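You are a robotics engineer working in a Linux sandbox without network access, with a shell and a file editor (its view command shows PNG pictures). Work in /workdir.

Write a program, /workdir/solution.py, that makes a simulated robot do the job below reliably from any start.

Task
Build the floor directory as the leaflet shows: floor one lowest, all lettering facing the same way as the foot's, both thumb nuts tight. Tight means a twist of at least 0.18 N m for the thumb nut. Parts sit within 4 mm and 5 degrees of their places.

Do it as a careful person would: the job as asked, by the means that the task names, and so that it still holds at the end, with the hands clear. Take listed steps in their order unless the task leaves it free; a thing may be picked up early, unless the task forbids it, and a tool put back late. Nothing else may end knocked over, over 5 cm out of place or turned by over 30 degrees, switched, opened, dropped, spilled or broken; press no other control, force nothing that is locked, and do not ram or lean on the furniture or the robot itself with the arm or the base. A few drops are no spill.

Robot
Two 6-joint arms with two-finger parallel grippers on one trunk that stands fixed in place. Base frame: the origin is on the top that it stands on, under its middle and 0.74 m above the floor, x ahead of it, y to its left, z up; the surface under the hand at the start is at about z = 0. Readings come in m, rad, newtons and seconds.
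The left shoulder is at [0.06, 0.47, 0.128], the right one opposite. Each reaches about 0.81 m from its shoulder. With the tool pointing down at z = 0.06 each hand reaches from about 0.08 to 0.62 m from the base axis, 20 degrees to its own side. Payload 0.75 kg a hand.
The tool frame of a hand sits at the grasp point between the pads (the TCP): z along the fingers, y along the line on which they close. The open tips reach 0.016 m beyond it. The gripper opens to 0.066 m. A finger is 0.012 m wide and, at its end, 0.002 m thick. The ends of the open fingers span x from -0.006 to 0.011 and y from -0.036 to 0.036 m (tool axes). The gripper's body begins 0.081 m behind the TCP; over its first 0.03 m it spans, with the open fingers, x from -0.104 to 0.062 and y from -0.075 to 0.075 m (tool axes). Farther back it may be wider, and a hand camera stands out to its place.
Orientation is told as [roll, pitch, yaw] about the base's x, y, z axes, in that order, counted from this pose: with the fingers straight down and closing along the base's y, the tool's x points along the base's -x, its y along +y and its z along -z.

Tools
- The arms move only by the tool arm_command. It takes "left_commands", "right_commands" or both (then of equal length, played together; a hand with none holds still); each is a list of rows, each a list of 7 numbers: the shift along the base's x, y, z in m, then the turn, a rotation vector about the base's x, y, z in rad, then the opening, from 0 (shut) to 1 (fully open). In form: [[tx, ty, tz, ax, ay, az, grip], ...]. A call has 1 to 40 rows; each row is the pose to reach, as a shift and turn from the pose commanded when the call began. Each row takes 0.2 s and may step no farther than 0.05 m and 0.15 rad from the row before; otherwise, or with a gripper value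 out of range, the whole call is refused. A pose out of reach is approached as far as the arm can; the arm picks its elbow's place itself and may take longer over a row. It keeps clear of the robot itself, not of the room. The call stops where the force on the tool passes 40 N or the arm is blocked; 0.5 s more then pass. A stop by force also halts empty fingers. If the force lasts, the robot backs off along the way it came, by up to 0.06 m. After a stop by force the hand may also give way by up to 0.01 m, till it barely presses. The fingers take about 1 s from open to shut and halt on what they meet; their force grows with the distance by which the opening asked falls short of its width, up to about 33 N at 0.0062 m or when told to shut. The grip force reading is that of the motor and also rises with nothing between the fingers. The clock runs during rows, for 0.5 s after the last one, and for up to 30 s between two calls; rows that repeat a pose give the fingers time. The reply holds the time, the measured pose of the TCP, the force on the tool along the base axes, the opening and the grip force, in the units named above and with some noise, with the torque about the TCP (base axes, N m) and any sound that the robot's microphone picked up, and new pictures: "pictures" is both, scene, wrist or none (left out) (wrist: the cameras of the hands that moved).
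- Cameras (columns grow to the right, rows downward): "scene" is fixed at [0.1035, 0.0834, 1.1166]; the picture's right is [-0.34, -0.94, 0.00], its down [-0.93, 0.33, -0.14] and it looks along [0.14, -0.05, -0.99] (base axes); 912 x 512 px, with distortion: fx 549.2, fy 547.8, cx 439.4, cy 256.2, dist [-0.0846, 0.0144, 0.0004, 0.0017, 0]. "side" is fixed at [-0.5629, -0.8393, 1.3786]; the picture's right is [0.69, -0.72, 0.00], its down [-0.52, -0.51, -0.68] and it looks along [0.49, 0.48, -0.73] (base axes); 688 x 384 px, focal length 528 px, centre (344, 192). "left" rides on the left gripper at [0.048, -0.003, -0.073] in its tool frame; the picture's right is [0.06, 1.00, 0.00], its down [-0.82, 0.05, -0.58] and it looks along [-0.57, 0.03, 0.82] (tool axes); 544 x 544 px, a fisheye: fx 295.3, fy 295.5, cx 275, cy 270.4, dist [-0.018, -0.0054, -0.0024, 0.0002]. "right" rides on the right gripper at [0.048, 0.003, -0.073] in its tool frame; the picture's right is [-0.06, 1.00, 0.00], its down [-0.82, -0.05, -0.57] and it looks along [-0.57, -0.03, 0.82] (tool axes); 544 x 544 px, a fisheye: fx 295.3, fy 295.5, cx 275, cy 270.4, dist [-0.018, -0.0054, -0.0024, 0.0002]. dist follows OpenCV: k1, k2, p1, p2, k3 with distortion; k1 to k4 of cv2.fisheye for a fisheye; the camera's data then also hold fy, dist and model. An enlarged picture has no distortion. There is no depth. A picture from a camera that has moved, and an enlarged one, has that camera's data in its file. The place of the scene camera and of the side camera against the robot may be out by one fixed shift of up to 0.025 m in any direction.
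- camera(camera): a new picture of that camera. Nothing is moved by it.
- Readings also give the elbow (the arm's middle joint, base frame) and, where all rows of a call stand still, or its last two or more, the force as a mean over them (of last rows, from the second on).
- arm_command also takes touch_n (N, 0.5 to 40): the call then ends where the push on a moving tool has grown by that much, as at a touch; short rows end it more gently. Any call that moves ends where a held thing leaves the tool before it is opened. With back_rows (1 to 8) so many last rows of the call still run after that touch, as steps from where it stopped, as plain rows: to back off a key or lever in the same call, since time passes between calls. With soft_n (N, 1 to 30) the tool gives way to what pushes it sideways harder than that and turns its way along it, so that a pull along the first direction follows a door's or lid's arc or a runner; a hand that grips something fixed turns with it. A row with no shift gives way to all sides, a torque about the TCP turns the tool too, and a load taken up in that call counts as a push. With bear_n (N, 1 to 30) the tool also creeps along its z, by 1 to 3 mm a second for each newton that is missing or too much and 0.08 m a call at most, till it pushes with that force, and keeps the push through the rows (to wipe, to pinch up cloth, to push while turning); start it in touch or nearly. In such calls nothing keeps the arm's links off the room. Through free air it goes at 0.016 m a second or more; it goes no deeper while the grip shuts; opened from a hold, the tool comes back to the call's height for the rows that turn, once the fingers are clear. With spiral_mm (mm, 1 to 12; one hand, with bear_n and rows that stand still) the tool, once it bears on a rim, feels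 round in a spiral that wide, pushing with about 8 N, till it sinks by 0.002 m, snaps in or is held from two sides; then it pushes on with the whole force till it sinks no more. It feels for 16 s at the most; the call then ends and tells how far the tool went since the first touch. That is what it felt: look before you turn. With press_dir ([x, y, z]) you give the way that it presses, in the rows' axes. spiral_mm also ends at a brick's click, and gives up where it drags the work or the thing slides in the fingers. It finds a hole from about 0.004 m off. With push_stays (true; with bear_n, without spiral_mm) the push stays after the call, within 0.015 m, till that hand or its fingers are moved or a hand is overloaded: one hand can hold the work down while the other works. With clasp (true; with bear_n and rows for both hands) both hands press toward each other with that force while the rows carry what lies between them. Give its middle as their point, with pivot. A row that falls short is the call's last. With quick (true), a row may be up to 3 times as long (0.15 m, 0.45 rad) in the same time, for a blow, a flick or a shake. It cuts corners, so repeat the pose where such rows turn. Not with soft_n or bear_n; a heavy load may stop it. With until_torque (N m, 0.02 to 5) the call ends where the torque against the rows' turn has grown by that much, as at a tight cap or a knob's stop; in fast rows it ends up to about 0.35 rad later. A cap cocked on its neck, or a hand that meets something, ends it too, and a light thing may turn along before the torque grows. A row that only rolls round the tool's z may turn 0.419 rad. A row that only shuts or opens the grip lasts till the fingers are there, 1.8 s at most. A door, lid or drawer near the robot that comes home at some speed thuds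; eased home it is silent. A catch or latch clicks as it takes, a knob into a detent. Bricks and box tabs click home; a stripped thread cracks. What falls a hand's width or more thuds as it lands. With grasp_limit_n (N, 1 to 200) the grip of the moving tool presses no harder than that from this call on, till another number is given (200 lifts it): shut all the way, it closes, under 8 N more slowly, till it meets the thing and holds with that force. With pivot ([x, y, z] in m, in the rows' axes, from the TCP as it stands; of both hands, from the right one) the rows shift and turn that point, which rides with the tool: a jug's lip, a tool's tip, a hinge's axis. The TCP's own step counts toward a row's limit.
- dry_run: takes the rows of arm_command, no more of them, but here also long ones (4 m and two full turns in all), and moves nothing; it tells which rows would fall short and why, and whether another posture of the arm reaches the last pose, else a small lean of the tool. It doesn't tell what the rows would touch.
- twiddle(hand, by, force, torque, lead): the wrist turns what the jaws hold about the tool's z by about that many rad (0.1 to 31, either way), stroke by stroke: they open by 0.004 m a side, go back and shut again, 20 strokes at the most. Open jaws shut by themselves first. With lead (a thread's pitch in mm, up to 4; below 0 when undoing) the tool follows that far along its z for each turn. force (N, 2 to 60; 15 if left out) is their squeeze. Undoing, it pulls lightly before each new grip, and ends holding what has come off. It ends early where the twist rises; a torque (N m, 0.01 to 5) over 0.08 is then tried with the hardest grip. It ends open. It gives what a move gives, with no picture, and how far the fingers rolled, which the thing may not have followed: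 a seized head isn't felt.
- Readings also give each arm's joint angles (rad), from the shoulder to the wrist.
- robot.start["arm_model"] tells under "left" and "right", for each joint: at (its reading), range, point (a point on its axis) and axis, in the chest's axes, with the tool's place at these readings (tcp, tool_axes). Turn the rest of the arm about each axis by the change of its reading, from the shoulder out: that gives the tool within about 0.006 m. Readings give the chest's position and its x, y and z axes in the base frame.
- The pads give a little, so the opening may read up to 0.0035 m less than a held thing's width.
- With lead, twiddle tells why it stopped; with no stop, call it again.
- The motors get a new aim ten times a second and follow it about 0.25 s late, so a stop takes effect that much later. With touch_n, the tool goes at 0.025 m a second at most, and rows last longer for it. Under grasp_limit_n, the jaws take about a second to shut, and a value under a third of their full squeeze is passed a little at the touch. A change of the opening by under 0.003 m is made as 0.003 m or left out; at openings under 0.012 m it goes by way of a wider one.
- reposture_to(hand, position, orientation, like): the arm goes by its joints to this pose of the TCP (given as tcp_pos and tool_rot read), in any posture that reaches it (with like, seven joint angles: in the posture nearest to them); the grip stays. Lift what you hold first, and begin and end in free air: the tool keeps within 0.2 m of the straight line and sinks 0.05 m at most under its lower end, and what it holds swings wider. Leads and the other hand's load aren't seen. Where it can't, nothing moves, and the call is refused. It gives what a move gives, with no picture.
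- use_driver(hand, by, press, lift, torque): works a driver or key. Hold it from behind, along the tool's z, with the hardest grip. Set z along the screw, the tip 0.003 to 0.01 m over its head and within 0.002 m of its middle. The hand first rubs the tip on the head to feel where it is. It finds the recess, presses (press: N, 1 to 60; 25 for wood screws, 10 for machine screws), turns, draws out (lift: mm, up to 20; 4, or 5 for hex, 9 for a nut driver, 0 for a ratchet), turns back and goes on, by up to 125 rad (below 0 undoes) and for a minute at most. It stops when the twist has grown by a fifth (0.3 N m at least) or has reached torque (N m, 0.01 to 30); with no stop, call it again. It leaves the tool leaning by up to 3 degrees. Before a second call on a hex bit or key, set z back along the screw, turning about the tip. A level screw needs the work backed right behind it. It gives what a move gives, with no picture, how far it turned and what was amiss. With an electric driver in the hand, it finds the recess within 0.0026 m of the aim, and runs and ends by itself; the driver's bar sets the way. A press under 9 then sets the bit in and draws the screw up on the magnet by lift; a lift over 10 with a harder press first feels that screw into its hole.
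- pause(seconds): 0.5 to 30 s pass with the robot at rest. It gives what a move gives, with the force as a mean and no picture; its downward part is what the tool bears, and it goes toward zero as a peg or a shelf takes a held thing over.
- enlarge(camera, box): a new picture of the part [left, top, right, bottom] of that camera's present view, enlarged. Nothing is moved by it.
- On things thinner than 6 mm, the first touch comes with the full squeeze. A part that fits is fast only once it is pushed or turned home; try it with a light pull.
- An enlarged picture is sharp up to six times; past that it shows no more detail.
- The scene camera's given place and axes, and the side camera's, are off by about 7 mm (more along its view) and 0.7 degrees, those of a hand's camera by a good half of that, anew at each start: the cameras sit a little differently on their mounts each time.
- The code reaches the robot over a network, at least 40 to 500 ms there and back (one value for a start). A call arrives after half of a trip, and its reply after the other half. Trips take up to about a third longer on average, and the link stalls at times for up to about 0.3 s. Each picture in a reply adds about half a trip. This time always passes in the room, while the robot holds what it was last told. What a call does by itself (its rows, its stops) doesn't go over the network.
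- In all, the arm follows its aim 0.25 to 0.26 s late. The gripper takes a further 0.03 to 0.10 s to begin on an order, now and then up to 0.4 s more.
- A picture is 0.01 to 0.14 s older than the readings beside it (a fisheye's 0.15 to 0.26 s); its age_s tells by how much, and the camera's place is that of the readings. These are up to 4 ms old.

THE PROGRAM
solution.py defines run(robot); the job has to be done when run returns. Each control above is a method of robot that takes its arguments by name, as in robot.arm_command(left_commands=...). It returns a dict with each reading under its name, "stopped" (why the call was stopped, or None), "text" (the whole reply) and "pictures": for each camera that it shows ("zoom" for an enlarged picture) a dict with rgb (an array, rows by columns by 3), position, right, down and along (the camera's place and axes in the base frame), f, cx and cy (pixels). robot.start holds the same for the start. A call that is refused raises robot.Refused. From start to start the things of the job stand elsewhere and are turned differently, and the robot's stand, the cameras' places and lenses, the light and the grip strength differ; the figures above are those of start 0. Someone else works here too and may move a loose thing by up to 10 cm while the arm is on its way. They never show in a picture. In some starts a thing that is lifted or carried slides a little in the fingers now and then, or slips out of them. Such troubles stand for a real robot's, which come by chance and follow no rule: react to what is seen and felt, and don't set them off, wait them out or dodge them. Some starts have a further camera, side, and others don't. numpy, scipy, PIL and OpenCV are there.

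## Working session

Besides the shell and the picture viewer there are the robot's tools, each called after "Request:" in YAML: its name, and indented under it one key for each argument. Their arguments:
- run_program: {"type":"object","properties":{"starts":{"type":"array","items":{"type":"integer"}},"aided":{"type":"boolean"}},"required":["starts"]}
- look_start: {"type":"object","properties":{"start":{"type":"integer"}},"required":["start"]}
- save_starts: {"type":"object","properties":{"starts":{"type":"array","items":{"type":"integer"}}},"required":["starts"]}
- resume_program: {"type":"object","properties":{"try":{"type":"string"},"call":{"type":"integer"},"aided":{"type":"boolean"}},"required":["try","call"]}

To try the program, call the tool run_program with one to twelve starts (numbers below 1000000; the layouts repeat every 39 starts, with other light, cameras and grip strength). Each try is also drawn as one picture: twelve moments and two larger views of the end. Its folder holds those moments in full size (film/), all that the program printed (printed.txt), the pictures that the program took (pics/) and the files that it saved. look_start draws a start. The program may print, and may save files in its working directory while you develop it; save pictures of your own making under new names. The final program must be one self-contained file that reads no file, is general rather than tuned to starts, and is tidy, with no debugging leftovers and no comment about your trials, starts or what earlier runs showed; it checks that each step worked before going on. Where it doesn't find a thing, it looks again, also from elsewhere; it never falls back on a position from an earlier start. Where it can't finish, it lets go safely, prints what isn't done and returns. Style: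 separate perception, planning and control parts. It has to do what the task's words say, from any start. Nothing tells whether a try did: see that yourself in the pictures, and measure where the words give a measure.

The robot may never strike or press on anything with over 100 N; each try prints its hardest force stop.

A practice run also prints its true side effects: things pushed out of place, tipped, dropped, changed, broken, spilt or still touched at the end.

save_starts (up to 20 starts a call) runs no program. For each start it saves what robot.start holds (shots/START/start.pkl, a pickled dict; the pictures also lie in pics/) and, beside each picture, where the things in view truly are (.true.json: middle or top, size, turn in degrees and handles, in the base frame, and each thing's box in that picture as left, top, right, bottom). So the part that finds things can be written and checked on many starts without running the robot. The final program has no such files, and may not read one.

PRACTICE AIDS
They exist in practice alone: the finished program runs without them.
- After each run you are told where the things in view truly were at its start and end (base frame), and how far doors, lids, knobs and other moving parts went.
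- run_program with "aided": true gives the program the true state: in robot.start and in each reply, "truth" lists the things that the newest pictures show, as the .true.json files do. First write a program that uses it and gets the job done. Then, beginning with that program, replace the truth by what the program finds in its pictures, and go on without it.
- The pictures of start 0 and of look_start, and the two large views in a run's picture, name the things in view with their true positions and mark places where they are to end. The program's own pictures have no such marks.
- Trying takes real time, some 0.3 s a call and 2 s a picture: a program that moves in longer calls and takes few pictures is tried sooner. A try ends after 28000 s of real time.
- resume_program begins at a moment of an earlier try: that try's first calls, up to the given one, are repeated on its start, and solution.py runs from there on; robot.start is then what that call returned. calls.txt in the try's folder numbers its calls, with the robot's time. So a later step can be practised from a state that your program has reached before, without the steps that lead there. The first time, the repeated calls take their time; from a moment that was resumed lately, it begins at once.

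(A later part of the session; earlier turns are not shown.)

Request:
run_program:
  starts: [1,2,5,6,14,24,28,34]

```text
start 1: the program ran to its end; ended at 61 s after 39 calls; force stops 0; side effects: none; picture: runs/009_start1/film.png
truly, at the start (base frame, m): grooved post middle [0.272, -0.245, 0.123], turned -180.0 degrees; grooved post middle [0.273, -0.315, 0.123], turned -90.0 degrees; top rail middle [0.403, -0.215, 0.01], turned -106.0 degrees; floor slat middle [0.28, 0.288, 0.019], turned -79.0 degrees; floor slat middle [0.192, 0.27, 0.019], turned -79.0 degrees; floor slat middle [0.339, 0.3, 0.019], turned -79.0 degrees; floor slat middle [0.222, 0.276, 0.019], turned -79.0 degrees; floor slat middle [0.163, 0.264, 0.019], turned -79.0 degrees; floor slat middle [0.31, 0.294, 0.019], turned -79.0 degrees; floor slat middle [0.251, 0.282, 0.019], turned -79.0 degrees; welcome plate middle [0.369, 0.306, 0.029], turned -79.0 degrees; thumb nut middle [0.116, -0.229, 0.009], turned 51.0 degrees; thumb nut middle [0.352, -0.41, 0.009], turned -15.0 degrees; sign foot middle [0.28, -0.02, 0.018], turned -90.0 degrees; slat holder middle [0.266, 0.285, 0.007], turned -79.0 degrees; leaflet middle [0.579, -0.015, 0.133], turned -91.0 degrees
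truly, at the end (base frame, m): grooved post middle [0.272, -0.245, 0.123], turned -180.0 degrees; grooved post middle [0.273, -0.315, 0.123], turned -90.0 degrees; top rail middle [0.403, -0.215, 0.01], turned -106.0 degrees; floor slat middle [0.28, 0.288, 0.019], turned -79.0 degrees; floor slat middle [0.192, 0.27, 0.019], turned -79.0 degrees; floor slat middle [0.339, 0.3, 0.019], turned -79.0 degrees; floor slat middle [0.222, 0.276, 0.019], turned -79.0 degrees; floor slat middle [0.163, 0.264, 0.019], turned -79.0 degrees; floor slat middle [0.31, 0.294, 0.019], turned -79.0 degrees; floor slat middle [0.251, 0.282, 0.019], turned -79.0 degrees; welcome plate middle [0.369, 0.306, 0.029], turned -79.0 degrees; thumb nut middle [0.116, -0.229, 0.009], turned 51.0 degrees; thumb nut middle [0.352, -0.41, 0.009], turned -15.0 degrees; post holder middle [0.272, -0.28, 0.015], turned -90.0 degrees; slat holder middle [0.266, 0.285, 0.007], turned -79.0 degrees
left [ 0.2 -0.6 -1.9 -0.   7.  -2. ]
right [ 1.8 -0.4  0.   4.   5.  -2. ]
True [ 1.4  2.4 -0.1 -6.5  0.9 -2.8]
0.0207 True [ 1.   2.4  0.4 -7.2  1.1 -1.6]
True [-5.5 -1.9  3.5 -2.2 -5.3  0.3]
0.0202 True [-6.  -2.1  4.2 -3.1 -4.8 -1.4]
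left [219.7 297.2 302.7] [-0.3  0.4 -0.5  2.9  1.1  1.1]
left [230.3 155.1 309.8] [-0.5  0.9 -1.3 -0.6  4.6  3.4]
 line [ 0.9 -1.4  0.9 -2.4 -4.4  2.3]
 line [-0.   0.5  1.9 -3.3 -0.1 -3.3]
 line [-0.   0.7  0.2 -4.1 -0.7 -1.3]
 again [-0.1 -0.3 -0.6  6.4  3.8 -2.8]
 again [ 1.2 -1.1 -0.4  2.7 -2.9 -2.4]
 again [-0.1 -0.3  0.2 -2.4 -4.4  6.3]
right [ 219.7 -297.2  302.7] [-1.3 -0.9 -1.3 -0.7  1.2  1. ]
right [ 230.3 -155.1  309.8] [-0.7 -0.5 -0.   2.1 -1.6  1. ]
 line [ 0.4  0.9  1.   4.1 -0.7 -5.7]
 line [-0.3 -0.3 -0.5 -1.9  1.5  1. ]
 line [ 0.2 -0.1 -0.2 -1.8  1.5  3. ]
 again [ 0.3 -0.  -0.1 -0.3  0.2  3. ]
 again [ 0.4  0.2 -0.1 -0.3  0.2  3. ]
 again [ 0.3  0.3 -0.  -0.3  0.2  3. ]
69.14279341697693

start 2: the program ran to its end; ended at 56 s after 39 calls; force stops 0; side effects: none; picture: runs/009_start2/film.png
truly, at the start (base frame, m): grooved post middle [0.243, -0.298, 0.123], turned 142.0 degrees; grooved post middle [0.2, -0.353, 0.123], turned -128.0 degrees; top rail middle [0.43, -0.309, 0.01], turned 82.0 degrees; floor slat middle [0.28, 0.247, 0.019], turned -88.0 degrees; floor slat middle [0.19, 0.244, 0.019], turned -88.0 degrees; floor slat middle [0.34, 0.249, 0.019], turned -88.0 degrees; floor slat middle [0.22, 0.245, 0.019], turned -88.0 degrees; floor slat middle [0.16, 0.243, 0.019], turned -88.0 degrees; floor slat middle [0.31, 0.248, 0.019], turned -88.0 degrees; floor slat middle [0.25, 0.246, 0.019], turned -88.0 degrees; welcome plate middle [0.37, 0.25, 0.029], turned -88.0 degrees; thumb nut middle [0.174, -0.094, 0.009], turned 55.0 degrees; thumb nut middle [0.16, -0.034, 0.009], turned -13.0 degrees; sign foot middle [0.33, -0.07, 0.018], turned -90.0 degrees; slat holder middle [0.265, 0.246, 0.007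], turned -88.0 degrees; post holder middle [0.221, -0.326, 0.015], turned -128.0 degrees
truly, at the end (base frame, m): grooved post middle [0.243, -0.298, 0.123], turned 142.0 degrees; grooved post middle [0.2, -0.353, 0.123], turned -128.0 degrees; top rail middle [0.43, -0.309, 0.01], turned 82.0 degrees; floor slat middle [0.28, 0.247, 0.019], turned -88.0 degrees; floor slat middle [0.19, 0.244, 0.019], turned -88.0 degrees; floor slat middle [0.34, 0.249, 0.019], turned -88.0 degrees; floor slat middle [0.22, 0.245, 0.019], turned -88.0 degrees; floor slat middle [0.16, 0.243, 0.019], turned -88.0 degrees; floor slat middle [0.31, 0.248, 0.019], turned -88.0 degrees; floor slat middle [0.25, 0.246, 0.019], turned -88.0 degrees; welcome plate middle [0.37, 0.25, 0.029], turned -88.0 degrees; thumb nut middle [0.174, -0.094, 0.009], turned 55.0 degrees; thumb nut middle [0.16, -0.034, 0.009], turned -13.0 degrees; post holder middle [0.221, -0.326, 0.015], turned -128.0 degrees
left [-0.5 -0.2  0.7 -2.  -2.   2. ]
right [ 2.1  1.7 -0.3  0.   0.  -2. ]
True [-3.2  0.2  3.   1.2  3.1 -4.3]
0.0199 True [-3.4  0.3  3.2  1.8  4.  -2.5]
True [ 1.8 -2.5 -1.9 -3.7  0.7 -0.6]
0.0199 True [ 1.6 -2.7 -1.5 -5.   1.2 -2.3]
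left [219.7 297.2 302.7] [-2.4  0.3 -1.1  0.5 -3.3 -3.9]
left [230.3 155.1 309.8] [ 1.5  2.1 -0.5  3.   4.9  2.7]
 line [ 0.4 -0.1 -0.9 -3.1  1.3  5.5]
 line [ 0.3 -0.9  1.3  0.4 -4.7 -5.4]
 line [-0.4 -0.1 -0.5  5.3  0.4  1.5]
 again [ 0.9 -0.4 -0.5  0.6  3.   1.7]
 again [-0.2 -0.4 -0.5  3.1 -0.1 -2.7]
 again [-0.  -0.7 -0.4  0.3  0.2 -3. ]
right [ 219.7 -297.2  302.7] [-0.3 -1.1 -1.  -6.5  3.7  3.8]
right [ 230.3 -155.1  309.8] [ 0.7  0.5  0.4  6.4 -2.6  8.3]
 line [ 0.5  0.2 -0.1  3.3 -0.1  1.3]
 line [-0.1 -1.6 -0.1 -0.3  0.2 -6. ]
 line [ 0.6 -0.6 -0.3 -1.1  0.8 -7. ]
 again [ 0.6 -0.6 -0.2 -3.3  1.3 -4.2]
 again [ 0.7 -0.4 -0.1 -3.1 -0.1  0.7]
 again [ 0.2  0.2 -0.  -3.1 -0.1  0.7]
65.56534385681152

start 5: the program ran to its end; ended at 61 s after 39 calls; force stops 0; side effects: none; picture: runs/009_start5/film.png
truly, at the start (base frame, m): grooved post middle [0.188, -0.252, 0.123], turned 148.0 degrees; grooved post middle [0.151, -0.312, 0.123], turned -122.0 degrees; top rail middle [0.438, -0.404, 0.01], turned 173.0 degrees; floor slat middle [0.41, 0.319, 0.019], turned -90.0 degrees; floor slat middle [0.32, 0.32, 0.019], turned -90.0 degrees; floor slat middle [0.47, 0.318, 0.019], turned -90.0 degrees; floor slat middle [0.35, 0.319, 0.019], turned -90.0 degrees; floor slat middle [0.29, 0.32, 0.019], turned -90.0 degrees; floor slat middle [0.44, 0.319, 0.019], turned -90.0 degrees; floor slat middle [0.38, 0.319, 0.019], turned -90.0 degrees; welcome plate middle [0.5, 0.318, 0.029], turned -90.0 degrees; thumb nut middle [0.387, -0.035, 0.009], turned 159.0 degrees; thumb nut middle [0.281, -0.211, 0.009], turned -123.0 degrees; sign foot middle [0.28, -0.02, 0.018], turned -90.0 degrees; slat holder middle [0.395, 0.319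, 0.007], turned -90.0 degrees; leaflet middle [0.559, -0.045, 0.133], turned -85.0 degrees
truly, at the end (base frame, m): grooved post middle [0.188, -0.252, 0.123], turned 148.0 degrees; grooved post middle [0.151, -0.312, 0.123], turned -122.0 degrees; top rail middle [0.438, -0.404, 0.01], turned 173.0 degrees; floor slat middle [0.41, 0.319, 0.019], turned -90.0 degrees; floor slat middle [0.32, 0.32, 0.019], turned -90.0 degrees; floor slat middle [0.47, 0.318, 0.019], turned -90.0 degrees; floor slat middle [0.35, 0.319, 0.019], turned -90.0 degrees; floor slat middle [0.29, 0.32, 0.019], turned -90.0 degrees; floor slat middle [0.44, 0.319, 0.019], turned -90.0 degrees; floor slat middle [0.38, 0.319, 0.019], turned -90.0 degrees; welcome plate middle [0.5, 0.318, 0.029], turned -90.0 degrees; thumb nut middle [0.387, -0.035, 0.009], turned 159.0 degrees; thumb nut middle [0.281, -0.211, 0.009], turned -123.0 degrees; slat holder middle [0.395, 0.319, 0.007], turned -90.0 degrees; post holder middle [0.17, -0.282, 0.015], turned -122.0 degrees
left [-0.6  0.9 -2.9  2.   6.   5. ]
right [ 1.7  3.2 -3.6  2.   2.  -2. ]
True [ 2.7 -1.3 -7.7 -1.9  1.1 -1.9]
0.0196 True [ 2.3 -1.2 -7.  -1.6  2.  -0.1]
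True [ 0.2 -4.  -4.8  2.1 -3.   2.6]
0.0197 True [-0.1 -4.1 -4.2  2.4 -2.1  1.4]
left [219.7 297.2 302.7] [-0.1  1.1  2.7 -0.3 -0.6 -1. ]
left [230.3 155.1 309.8] [ 1.2 -0.7  0.7 -3.5 -1.5 -1.2]
 line [-0.4  0.6 -0.2  0.3  0.2  0. ]
 line [ 0.1 -0.3 -0.3 -0.9  1.8 -0.3]
 line [-0.4 -0.2  0.4 -0.9  1.8 -0.3]
 again [-0.4 -0.4  0.4 -0.9  1.8 -0.3]
 again [-0.4 -0.5  0.2 -0.9  1.8 -0.3]
 again [-0.4 -0.6 -0.1  0.6  3.  -0.3]
right [ 219.7 -297.2  302.7] [ 1.6  3.  -2.5 -2.9  1.1  0.9]
right [ 230.3 -155.1  309.8] [-1.3 -2.4  0.3 -6.1  7.4  3.3]
 line [ 1.1 -1.5  0.2 -5.3  0.4 -4.5]
 line [ 0.8 -2.5  3.8  9.1 -7.2 -6. ]
 line [ 0.7  0.1  3.2  0.8 -3.2 -2.3]
 again [ 1.   0.8  0.2 -0.6 -3.3  6.5]
 again [ 0.7  1.  -1.8 -0.6  3.   5.3]
 again [ 0.3 -0.6  0.2  2.1 -1.6 -2. ]
72.13641405105591

start 6: the program ran to its end; ended at 60 s after 39 calls; force stops 0; side effects: none; picture: runs/009_start6/film.png
truly, at the start (base frame, m): grooved post middle [0.349, -0.301, 0.123], turned 174.0 degrees; grooved post middle [0.342, -0.371, 0.123], turned -96.0 degrees; top rail middle [0.483, -0.308, 0.01], turned 76.0 degrees; floor slat middle [0.219, 0.221, 0.019], turned -95.0 degrees; floor slat middle [0.129, 0.23, 0.019], turned -95.0 degrees; floor slat middle [0.278, 0.216, 0.019], turned -95.0 degrees; floor slat middle [0.159, 0.227, 0.019], turned -95.0 degrees; floor slat middle [0.099, 0.233, 0.019], turned -95.0 degrees; floor slat middle [0.249, 0.219, 0.019], turned -95.0 degrees; floor slat middle [0.189, 0.224, 0.019], turned -95.0 degrees; welcome plate middle [0.308, 0.213, 0.029], turned -95.0 degrees; thumb nut middle [0.239, -0.429, 0.009], turned 108.0 degrees; thumb nut middle [0.465, -0.032, 0.009], turned -28.0 degrees; sign foot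 middle [0.33, -0.07, 0.018], turned -90.0 degrees; slat holder middle [0.204, 0.223, 0.007], turned -95.0 degrees; post holder middle [0.345, -0.336, 0.015], turned -96.0 degrees
truly, at the end (base frame, m): grooved post middle [0.349, -0.301, 0.123], turned 174.0 degrees; grooved post middle [0.342, -0.371, 0.123], turned -96.0 degrees; top rail middle [0.483, -0.308, 0.01], turned 76.0 degrees; floor slat middle [0.219, 0.221, 0.019], turned -95.0 degrees; floor slat middle [0.129, 0.23, 0.019], turned -95.0 degrees; floor slat middle [0.278, 0.216, 0.019], turned -95.0 degrees; floor slat middle [0.159, 0.227, 0.019], turned -95.0 degrees; floor slat middle [0.099, 0.233, 0.019], turned -95.0 degrees; floor slat middle [0.249, 0.219, 0.019], turned -95.0 degrees; floor slat middle [0.189, 0.224, 0.019], turned -95.0 degrees; welcome plate middle [0.308, 0.213, 0.029], turned -95.0 degrees; thumb nut middle [0.239, -0.429, 0.009], turned 108.0 degrees; thumb nut middle [0.465, -0.032, 0.009], turned -28.0 degrees; post holder middle [0.345, -0.336, 0.015], turned -96.0 degrees
left [-1.   0.3 -2.2 -3.  11.   4. ]
right [ 0.8  0.6 -1.4 -0.   4.  -0. ]
True [ 3.4 -1.1 -7.1 -3.7  3.3  2.3]
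0.0195 True [ 2.9 -0.9 -6.5 -3.9  4.6  4.2]
True [ 3.   2.  -0.1 -0.1 -2.3  0.3]
0.0198 True [ 2.7  1.9  0.5 -0.5 -2.2 -1.3]
left [219.7 297.2 302.7] [-0.7 -0.1  0.5 -2.1  0.4 -4.1]
left [230.3 155.1 309.8] [ 0.7 -0.6  0.8 -1.3 -1.   1. ]
 line [ 0.4  0.8 -0.3 -0.9  1.8  1.7]
 line [-0.2 -0.2  1.  -5.2 -4.1  1. ]
 line [-0.3 -0.4 -0.  -5.2 -4.1  2. ]
 again [-0.2 -0.2 -0.   3.1 -0.1  3.3]
 again [ 0.1 -0.2  0.4  0.6  3.  -1.3]
 again [ 0.6  0.   0.2  1.9  1.5 -1. ]
right [ 219.7 -297.2  302.7] [-0.4  0.6 -2.1  0.5  5.3  3.2]
right [ 230.3 -155.1  309.8] [-0.6  0.1 -0.2 -3.1 -0.1 -0.3]
 line [ 0.4  0.9  0.8  0.1 -2.6  0.7]
 line [ 0.2 -1.1  2.3  3.6 -2.9 -2. ]
 line [ 1.   0.6  0.1  3.6 -2.9 -2. ]
 again [-0.3 -0.3  0.4 -5.4  1.8 -2.3]
 again [ 0.8  1.7 -1.   2.1 -1.6 -2. ]
 again [-0.1 -0.2 -1.5 -7.   3.  -2.3]
69.21863007545471

start 14: the program ran to its end; ended at 53 s after 39 calls; force stops 0; side effects: none; picture: runs/009_start14/film.png
truly, at the start (base frame, m): grooved post middle [0.192, -0.185, 0.123], turned 144.0 degrees; grooved post middle [0.151, -0.242, 0.123], turned -126.0 degrees; top rail middle [0.431, -0.25, 0.01], turned -113.0 degrees; floor slat middle [0.321, 0.327, 0.019], turned -100.0 degrees; floor slat middle [0.232, 0.342, 0.019], turned -100.0 degrees; floor slat middle [0.38, 0.317, 0.019], turned -100.0 degrees; floor slat middle [0.261, 0.337, 0.019], turned -100.0 degrees; floor slat middle [0.202, 0.347, 0.019], turned -100.0 degrees; floor slat middle [0.35, 0.322, 0.019], turned -100.0 degrees; floor slat middle [0.291, 0.332, 0.019], turned -100.0 degrees; welcome plate middle [0.409, 0.311, 0.029], turned -100.0 degrees; thumb nut middle [0.425, 0.055, 0.009], turned -102.0 degrees; thumb nut middle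 [0.275, -0.2, 0.009], turned 2.0 degrees; slat holder middle [0.306, 0.329, 0.007], turned -100.0 degrees; post holder middle [0.171, -0.214, 0.015], turned -126.0 degrees; sign foot middle [0.33, 0.03, 0.018], turned -90.0 degrees
truly, at the end (base frame, m): grooved post middle [0.192, -0.185, 0.123], turned 144.0 degrees; grooved post middle [0.151, -0.242, 0.123], turned -126.0 degrees; top rail middle [0.431, -0.25, 0.01], turned -113.0 degrees; floor slat middle [0.321, 0.327, 0.019], turned -100.0 degrees; floor slat middle [0.232, 0.342, 0.019], turned -100.0 degrees; floor slat middle [0.38, 0.317, 0.019], turned -100.0 degrees; floor slat middle [0.261, 0.337, 0.019], turned -100.0 degrees; floor slat middle [0.202, 0.347, 0.019], turned -100.0 degrees; floor slat middle [0.35, 0.322, 0.019], turned -100.0 degrees; floor slat middle [0.291, 0.332, 0.019], turned -100.0 degrees; welcome plate middle [0.409, 0.311, 0.029], turned -100.0 degrees; thumb nut middle [0.425, 0.055, 0.009], turned -102.0 degrees; thumb nut middle [0.275, -0.2, 0.009], turned 2.0 degrees; slat holder middle [0.306, 0.329, 0.007], turned -100.0 degrees
left [-0.7 -0.5  0.3 -2.  -1.  -4. ]
right [-0.3  0.9 -0.6  0.   0.  -2. ]
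True [ 4.8 -3.6  2.7  0.8  2.4 -2.8]
0.0198 True [ 4.4 -3.3  3.1  1.7  3.7 -0.4]
True [-1.5 -2.8  0.5 -1.8 -0.3 -2.1]
0.0195 True [-1.8 -3.   1.1 -2.9  0.2 -3.9]
left [219.7 297.2 302.7] [ 1.1 -0.2 -1.9  7.1  6.8 -0.8]
left [230.3 155.1 309.8] [-0.6 -1.1  0.2 -2.1 -1.6 -1. ]
 line [ 1.   0.   0.1 -4.9 -1.3  4.7]
 line [-0.5 -0.1  0.5 -2.2  3.3  1.4]
 line [-0.6  0.3  0.1 -2.2  3.3  0.4]
 again [-0.6  0.1  0.2 -2.2  3.3  0.4]
 again [-0.2  0.1  0.6  4.6 -5.2 -3.9]
 again [-0.5 -0.3  0.2  1.2 -4.1 -4.4]
right [ 219.7 -297.2  302.7] [ 0.3  1.3 -1.3 -6.5  3.7  2.8]
right [ 230.3 -155.1  309.8] [ 1.  -0.   0.6  2.5  0.5 -3.7]
 line [ 0.6 -0.   0.5  2.2  3.3 -3.4]
 line [-0.3 -0.1  1.2  6.4 -2.6 -0.7]
 line [ 0.1 -0.6  0.4 -4.6  1.2  0.7]
 again [ 0.4  0.2  0.4 -3.7 -0.8  2.5]
 again [ 0.4  0.9 -1.6 -3.7 -0.8  2.5]
 again [-0.1  0.7 -1.6 -3.1 -0.1  4.7]
58.11025333404541

start 24: the program ran to its end; ended at 66 s after 39 calls; force stops 0; side effects: none; picture: runs/009_start24/film.png
truly, at the start (base frame, m): grooved post middle [0.239, -0.226, 0.123], turned 170.0 degrees; grooved post middle [0.226, -0.295, 0.123], turned -100.0 degrees; top rail middle [0.408, -0.24, 0.01], turned -80.0 degrees; floor slat middle [0.196, 0.249, 0.019], turned -80.0 degrees; floor slat middle [0.108, 0.234, 0.019], turned -80.0 degrees; floor slat middle [0.255, 0.259, 0.019], turned -80.0 degrees; floor slat middle [0.137, 0.239, 0.019], turned -80.0 degrees; floor slat middle [0.078, 0.229, 0.019], turned -80.0 degrees; floor slat middle [0.226, 0.254, 0.019], turned -80.0 degrees; floor slat middle [0.167, 0.244, 0.019], turned -80.0 degrees; welcome plate middle [0.285, 0.264, 0.029], turned -80.0 degrees; thumb nut middle [0.086, -0.145, 0.009], turned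 -88.0 degrees; thumb nut middle [0.426, 0.078, 0.009], turned 57.0 degrees; sign foot middle [0.28, -0.02, 0.018], turned -90.0 degrees; leaflet middle [0.573, -0.006, 0.133], turned -90.0 degrees; post holder middle [0.232, -0.26, 0.015], turned -100.0 degrees
truly, at the end (base frame, m): grooved post middle [0.239, -0.226, 0.123], turned 170.0 degrees; grooved post middle [0.226, -0.295, 0.123], turned -100.0 degrees; top rail middle [0.408, -0.24, 0.01], turned -80.0 degrees; floor slat middle [0.196, 0.249, 0.019], turned -80.0 degrees; floor slat middle [0.108, 0.234, 0.019], turned -80.0 degrees; floor slat middle [0.255, 0.259, 0.019], turned -80.0 degrees; floor slat middle [0.137, 0.239, 0.019], turned -80.0 degrees; floor slat middle [0.078, 0.229, 0.019], turned -80.0 degrees; floor slat middle [0.226, 0.254, 0.019], turned -80.0 degrees; floor slat middle [0.167, 0.244, 0.019], turned -80.0 degrees; welcome plate middle [0.285, 0.264, 0.029], turned -80.0 degrees; thumb nut middle [0.086, -0.145, 0.009], turned -88.0 degrees; thumb nut middle [0.426, 0.078, 0.009], turned 57.0 degrees; post holder middle [0.232, -0.26, 0.015], turned -100.0 degrees
left [-0.7 -0.7  0.1 -2.   1.   5. ]
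right [ 0.1  0.5 -1.6 -3.   4.  -3. ]
True [ 3.2  1.7 -2.5  3.3 -0.1 -1. ]
0.0195 True [ 2.8  1.9 -1.8  4.4  0.5  0.7]
True [-0.7  3.7  3.3  1.4  0.1  0.4]
0.0203 True [-1.   3.5  3.9  0.8 -0.  -1.1]
left [219.7 297.2 302.7] [-0.  -1.1 -1.8  1.3  6.5 -5.1]
left [230.3 155.1 309.8] [-1.1  0.2 -0.7  1.5 -1.3 -4.7]
 line [ 0.3 -0.7  1.2 -4.1 -0.7  0.7]
 line [0.4 1.2 0.4 1.1 0.8 4. ]
 line [ 0.5  0.3 -0.2  2.3 -0.7  4.3]
 again [-0.4 -0.3 -0.   3.1 -0.1 -0.7]
 again [-0.1 -0.5 -0.   0.6  3.  -1.3]
 again [ 0.9 -1.5 -0.7 -4.1 -0.7 -2.3]
right [ 219.7 -297.2  302.7] [ 0.7  0.3 -1.1 -2.1  3.8  3. ]
right [ 230.3 -155.1  309.8] [-0.  -0.7 -0.3  3.3 -0.1  3.3]
 line [ 1.1  0.7  0.8  4.9 -1.3 -1.7]
 line [-0.  -1.7  0.7  3.3 -0.1 -3.7]
 line [-0.2 -0.5  0.3  2.5  0.5 -3.7]
 again [ 0.4 -0.   1.3 -1.8  1.5  3. ]
 again [ 0.1 -0.   0.6 -4.6  1.2  2.7]
 again [ 0.3  0.4 -1.3 -4.6  1.2  2.7]
73.46637487411499

start 28: the program ran to its end; ended at 53 s after 39 calls; force stops 0; side effects: none; picture: runs/009_start28/film.png
truly, at the start (base frame, m): grooved post middle [0.292, -0.325, 0.123], turned -144.0 degrees; grooved post middle [0.333, -0.381, 0.123], turned -54.0 degrees; top rail middle [0.46, -0.302, 0.01], turned 93.0 degrees; floor slat middle [0.276, 0.221, 0.019], turned -101.0 degrees; floor slat middle [0.188, 0.239, 0.019], turned -101.0 degrees; floor slat middle [0.335, 0.209, 0.019], turned -101.0 degrees; floor slat middle [0.218, 0.233, 0.019], turned -101.0 degrees; floor slat middle [0.159, 0.244, 0.019], turned -101.0 degrees; floor slat middle [0.306, 0.215, 0.019], turned -101.0 degrees; floor slat middle [0.247, 0.227, 0.019], turned -101.0 degrees; welcome plate middle [0.365, 0.203, 0.029], turned -101.0 degrees; thumb nut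 middle [0.073, -0.093, 0.009], turned -166.0 degrees; thumb nut middle [0.535, -0.355, 0.009], turned -93.0 degrees; sign foot middle [0.33, -0.07, 0.018], turned -90.0 degrees; slat holder middle [0.262, 0.224, 0.007], turned -101.0 degrees; post holder middle [0.312, -0.353, 0.015], turned -54.0 degrees
truly, at the end (base frame, m): grooved post middle [0.292, -0.325, 0.123], turned -144.0 degrees; grooved post middle [0.333, -0.381, 0.123], turned -54.0 degrees; top rail middle [0.46, -0.302, 0.01], turned 93.0 degrees; floor slat middle [0.276, 0.221, 0.019], turned -101.0 degrees; floor slat middle [0.188, 0.239, 0.019], turned -101.0 degrees; floor slat middle [0.335, 0.209, 0.019], turned -101.0 degrees; floor slat middle [0.218, 0.233, 0.019], turned -101.0 degrees; floor slat middle [0.159, 0.244, 0.019], turned -101.0 degrees; floor slat middle [0.306, 0.215, 0.019], turned -101.0 degrees; floor slat middle [0.247, 0.227, 0.019], turned -101.0 degrees; welcome plate middle [0.365, 0.203, 0.029], turned -101.0 degrees; thumb nut middle [0.073, -0.093, 0.009], turned -166.0 degrees; thumb nut middle [0.535, -0.355, 0.009], turned -93.0 degrees; post holder middle [0.312, -0.353, 0.015], turned -54.0 degrees
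left [-0.7  0.  -0.1  3.   2.   5. ]
right [ 2.7  0.6 -2.2 -0.   5.  -2. ]
True [ 3.6  0.9 -2.2 -9.6 -3.  -0.7]
0.0196 True [  3.3   0.8  -1.7 -11.4  -3.5   0.3]
True [ 3.5 -0.7 -7.7  2.4 -3.4  1.4]
0.0196 True [ 3.1 -0.7 -7.   2.7 -3.3  0.4]
left [219.7 297.2 302.7] [ 0.7 -1.  -0.7  3.8  0.6 -1.8]
left [230.3 155.1 309.8] [0.2 0.5 1.  0.6 3.  0.7]
 line [-0.8  0.2 -0.6  4.2  3.3 -3. ]
 line [ 0.1  0.6  2.1 -5.2 -4.1  2. ]
 line [ 0.1  0.   0.8 -6.8 -5.4  4. ]
 again [-0.   0.4  0.1  4.2  3.3 -3. ]
 again [ 0.7 -1.8 -0.6 -2.7 -0.9 -3.2]
 again [ 0.2 -0.8 -0.7  0.6  3.   3.7]
right [ 219.7 -297.2  302.7] [-0.9  0.2 -0.6  3.9 -0.9  3.2]
right [ 230.3 -155.1  309.8] [ 0.1 -1.5  0.3 -3.7  5.5  3.3]
 line [ 0.4 -0.6 -0.  -0.3  0.2 -4. ]
 line [ 0.3 -1.   0.1  3.4 -6.4 -4.5]
 line [ 0.5 -0.2  0.6 -1.8 -4.9  0.2]
 again [-0.7  0.8  0.5  2.8  4.1  3.8]
 again [ 0.7  0.1  0.1 -1.5 -1.3  0.7]
 again [ 0.4  0.2 -0.6 -1.8  1.5  3. ]
63.08868193626404

start 34: the program ran to its end; ended at 51 s after 39 calls; force stops 0; side effects: none; picture: runs/009_start34/film.png
truly, at the start (base frame, m): grooved post middle [0.14, -0.235, 0.123], turned -157.0 degrees; grooved post middle [0.167, -0.299, 0.123], turned -67.0 degrees; top rail middle [0.317, -0.34, 0.01], turned -82.0 degrees; floor slat middle [0.291, 0.316, 0.019], turned -61.0 degrees; floor slat middle [0.212, 0.273, 0.019], turned -61.0 degrees; floor slat middle [0.344, 0.345, 0.019], turned -61.0 degrees; floor slat middle [0.239, 0.288, 0.019], turned -61.0 degrees; floor slat middle [0.186, 0.259, 0.019], turned -61.0 degrees; floor slat middle [0.318, 0.331, 0.019], turned -61.0 degrees; floor slat middle [0.265, 0.302, 0.019], turned -61.0 degrees; welcome plate middle [0.37, 0.359, 0.029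], turned -61.0 degrees; thumb nut middle [0.476, 0.101, 0.009], turned -63.0 degrees; thumb nut middle [0.132, -0.041, 0.009], turned -54.0 degrees; slat holder middle [0.278, 0.309, 0.007], turned -61.0 degrees; post holder middle [0.153, -0.267, 0.015], turned -67.0 degrees; sign foot middle [0.33, -0.02, 0.018], turned -90.0 degrees
truly, at the end (base frame, m): grooved post middle [0.14, -0.235, 0.123], turned -157.0 degrees; grooved post middle [0.167, -0.299, 0.123], turned -67.0 degrees; top rail middle [0.317, -0.34, 0.01], turned -82.0 degrees; floor slat middle [0.291, 0.316, 0.019], turned -61.0 degrees; floor slat middle [0.212, 0.273, 0.019], turned -61.0 degrees; floor slat middle [0.344, 0.345, 0.019], turned -61.0 degrees; floor slat middle [0.239, 0.288, 0.019], turned -61.0 degrees; floor slat middle [0.186, 0.259, 0.019], turned -61.0 degrees; floor slat middle [0.318, 0.331, 0.019], turned -61.0 degrees; floor slat middle [0.265, 0.302, 0.019], turned -61.0 degrees; welcome plate middle [0.37, 0.359, 0.029], turned -61.0 degrees; thumb nut middle [0.476, 0.101, 0.009], turned -63.0 degrees; thumb nut middle [0.132, -0.041, 0.009], turned -54.0 degrees; slat holder middle [0.278, 0.309, 0.007], turned -61.0 degrees
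left [ 0.5 -1.6 -0.1 -0.   4.  -1. ]
right [-0.6  0.5 -1.5 -2.  -2.  -2. ]
True [ 5.7  0.1 -5.2 -3.4 -0.2  1.9]
0.0196 True [ 5.3  0.2 -4.6 -3.3  0.2  3.6]
True [ 1.3  2.2 -0.9 -6.4 -2.2  0.5]
0.0203 True [ 0.8  1.9 -0.1 -8.7 -2.2 -1.8]
left [219.7 297.2 302.7] [ 1.3 -0.  -0.9  0.2  0.3  1. ]
left [230.3 155.1 309.8] [-2.3 -0.2 -0.  -2.5  0.5 -8.3]
 line [ 1.6 -0.2  1.4 -4.6 -4.9  1.2]
 line [ 0.8  0.7  0.2 -0.1 -2.6  6.3]
 line [-0.1  0.   0.2  3.1 -0.1  2.3]
 again [-0.3  0.4  0.2  3.9  0.5  1.3]
 again [-0.2  0.1  0.3  3.9  0.5  1.3]
 again [-0.4 -1.1 -0.4 -1.6  2.5 -5.5]
right [ 219.7 -297.2  302.7] [ 1.8 -0.5 -1.5 -5.3  5.5  2.9]
right [ 230.3 -155.1  309.8] [ 0.3  2.3  1.   3.6 -2.9  7. ]
 line [-0.7 -0.1  0.5 -3.1 -0.1  4.7]
 line [-0.4 -0.6  0.1  4.9 -1.3  0.3]
 line [-0.5 -0.7  0.6  4.9 -1.3 -1.7]
 again [-0.4 -0.1  1.  -1.9  1.5 -2. ]
 again [-0.2 -0.   0.7 -1.9  1.5 -2. ]
 again [ 0.2  0.5 -3.  -4.2  3.3 -4. ]
59.969685792922974
```

```bash
cd /workdir && ls && wc -l src/*.py && cat build.sh && cat src/a_head.py src/b_arm.py
```

```text
__pycache__
build.sh
dev
err.pkl
exp
layouts.pkl
mk.sh
mont.py
pics
runs
shots
solution.py
src
start0
v
  132 src/a_head.py
   56 src/b_arm.py
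  239 src/c_fit.py
  139 src/d_parts.py
   69 src/e_search.py
  246 src/f_belief.py
  167 src/h_room.py
  113 src/k_control.py
 1161 total
#!/bin/bash
# build.sh [extra files]: solution.py = src + extras
cat src/*.py "$@" > solution.py && python3 -m py_compile solution.py
"""Builds the floor directory: two posts, seven slats, the top rail, two thumb nuts, the welcome plate.

The arms' readings are off by millimetres and degrees, so every grasp and every mating is aimed by
fitting the parts' edges in the pictures, relative to the fingers that the same pictures show.

Parts of this file: geometry, perception, planning, control, and the job itself.
"""
import functools
import itertools

import cv2
import numpy as np
from scipy.optimize import linear_sum_assignment
from scipy.spatial import ConvexHull
from scipy.spatial.transform import Rotation

# ======================================================================================================
# Geometry
# ======================================================================================================

DEG = np.pi / 180
MM = 0.001
HANDS = ("left", "right")
EX, EY, EZ = np.eye(3)
DOWN = np.diag([-1.0, 1.0, -1.0])


def turn(vector):
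    """Rotation matrix of a rotation vector."""
    x, y, z = vector
    angle = (x * x + y * y + z * z) ** 0.5
    if angle < 1e-12:
        return np.eye(3)
    k = np.array([[0, -z, y], [z, 0, -x], [-y, x, 0]]) / angle
    return np.eye(3) + np.sin(angle) * k + (1 - np.cos(angle)) * (k @ k)


def turn_vector(matrix):
    return Rotation.from_matrix(matrix[:3, :3]).as_rotvec()


def rot_x(angle):
    return turn((angle, 0, 0))


def rot_y(angle):
    return turn((0, angle, 0))


def rot_z(angle):
    return turn((0, 0, angle))


def frame(rotation=None, origin=(0, 0, 0)):
    pose = np.eye(4)
    if rotation is not None:
        pose[:3, :3] = rotation
    pose[:3, 3] = origin
    return pose


def shift(x=0.0, y=0.0, z=0.0):
    return frame(None, (x, y, z))


def flat_pose(x, y, yaw, z=0.0):
    return frame(rot_z(yaw), (x, y, z))


def inverse(pose):
    back = pose[:3, :3].T
    return frame(back, -back @ pose[:3, 3])


def apply(pose, points):
    return np.asarray(points, float) @ pose[:3, :3].T + pose[:3, 3]


def small_move(six, about=(0, 0, 0)):
    """A shift (first three numbers) and a turn (last three) about a point."""
    rotation = turn(six[3:])
    return frame(rotation, six[:3] + np.asarray(about) - rotation @ about)


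def adjoint(pose):
    """Takes a small move in this frame to the same move in the outer frame, about that frame's origin."""
    rotation = pose[:3, :3]
    return np.block([[rotation, np.cross(pose[:3, 3], rotation.T).T], [np.zeros((3, 3)), rotation]])


def difference(goal, pose):
    """Shift and turn, in base axes, that take pose to goal."""
    return np.r_[goal[:3, 3] - pose[:3, 3], turn_vector(goal[:3, :3] @ pose[:3, :3].T)]


def displaced(pose, six):
    return frame(turn(six[3:]) @ pose[:3, :3], pose[:3, 3] + six[:3])


def between(start, goal, share):
    return displaced(start, share * difference(goal, start))


def raised(pose, height):
    return shift(z=height) @ pose


def spread(shift_mm, turn_degrees):
    """Six standard deviations, in m and rad; each argument is one number or three."""
    return np.r_[np.ones(3) * shift_mm * MM, np.ones(3) * turn_degrees * DEG]


def norm(vector):
    return float(np.linalg.norm(vector))


def unit(vector):
    return np.asarray(vector, float) / norm(vector)


def wrap(angle):
    return (angle + np.pi) % (2 * np.pi) - np.pi


def yaw_of(pose):
    return float(np.arctan2(pose[1, 0], pose[0, 0]))


def lean_of(pose):
    return float(np.arccos(np.clip(pose[2, 2], -1, 1)))


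SHOULDER = {"left": np.array([0.06, 0.47, 0.1279]), "right": np.array([0.06, -0.47, 0.1279])}
JOINT_SIGN = {"left": np.array([-1, 1, 1, -1, 1, -1]), "right": np.ones(6)}
JOINT_LOW = np.array([-3.054, -1.815, 0.035, -3.054, -1.832, -3.054])
JOINT_HIGH = np.array([3.054, 1.221, 3.106, 3.054, 2.199, 3.054])
UPPER_ARM, FOREARM, HAND_LENGTH = np.array([0.06, 0.0, 0.3]), 0.3, 0.1997


def arm_chain(hand, q):
    """The tool's pose at these six joint angles, a point on each joint's axis, and the axes."""
    swing = rot_z(q[0])
    elbow = SHOULDER[hand] + swing @ rot_y(q[1]) @ UPPER_ARM
    forearm = swing @ rot_y(q[1] + q[2]) @ rot_z(q[3])
    wrist = elbow + FOREARM * forearm[:, 2]
    tool = forearm @ rot_y(q[4]) @ rot_z(q[5])
    points = np.array([SHOULDER[hand], SHOULDER[hand], elbow, wrist, wrist, wrist])
    axes = np.array([EZ, swing[:, 1], swing[:, 1], forearm[:, 2], forearm[:, 1], tool[:, 2]])
    return frame(tool, wrist + HAND_LENGTH * tool[:, 2]), points, axes


def tool_at(hand, q):
    return arm_chain(hand, q)[0]


def jacobian(hand, q):
    tool, points, axes = arm_chain(hand, q)
    return np.hstack([np.cross(axes, tool[:3, 3] - points), axes]).T


def joints_for(hand, tool, near=None):
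    """Joint angles, elbow up, for a pose of the tool; None beyond the arm's length."""
    wrist = tool[:3, 3] - HAND_LENGTH * tool[:3, 2] - SHOULDER[hand]
    span, upper, bend = norm(wrist), norm(UPPER_ARM), np.arctan2(UPPER_ARM[0], UPPER_ARM[2])
    if not 0.05 < span < upper + FOREARM:
        return None
    swing = np.arctan2(wrist[1], wrist[0])
    lift = np.arctan2(norm(wrist[:2]), wrist[2]) - bend
    lift -= np.arccos((upper ** 2 + span ** 2 - FOREARM ** 2) / (2 * upper * span))
    elbow = np.pi + bend - np.arccos((upper ** 2 + FOREARM ** 2 - span ** 2) / (2 * upper * FOREARM))
    rest = (rot_z(swing) @ rot_y(lift + elbow)).T @ tool[:3, :3]
    twist, pitch = np.arctan2(rest[1, 2], rest[0, 2]), np.arccos(np.clip(rest[2, 2], -1, 1))
    roll = np.arctan2(rest[2, 1], -rest[2, 0])
    plain = np.array([swing, lift, elbow, twist, pitch, roll])
    flipped = np.array([swing, lift, elbow, wrap(twist + np.pi), -pitch, wrap(roll + np.pi)])
    if near is None or np.abs(plain - near).sum() <= np.abs(flipped - near).sum():
        return plain
    return flipped


def camera_mount(hand):
    """The hand camera's pose in the tool's frame, as built."""
    side = 1 if hand == "left" else -1
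    axes = np.array([[0.0597 * side, 0.9982, 0], [-0.8165, 0.0488 * side, -0.5753], [-0.5743, 0.0343 * side, 0.8179]])
    u, _, v = np.linalg.svd(axes.T)
    return frame(u @ v, (0.0478, -0.0029 * side, -0.0729))
```

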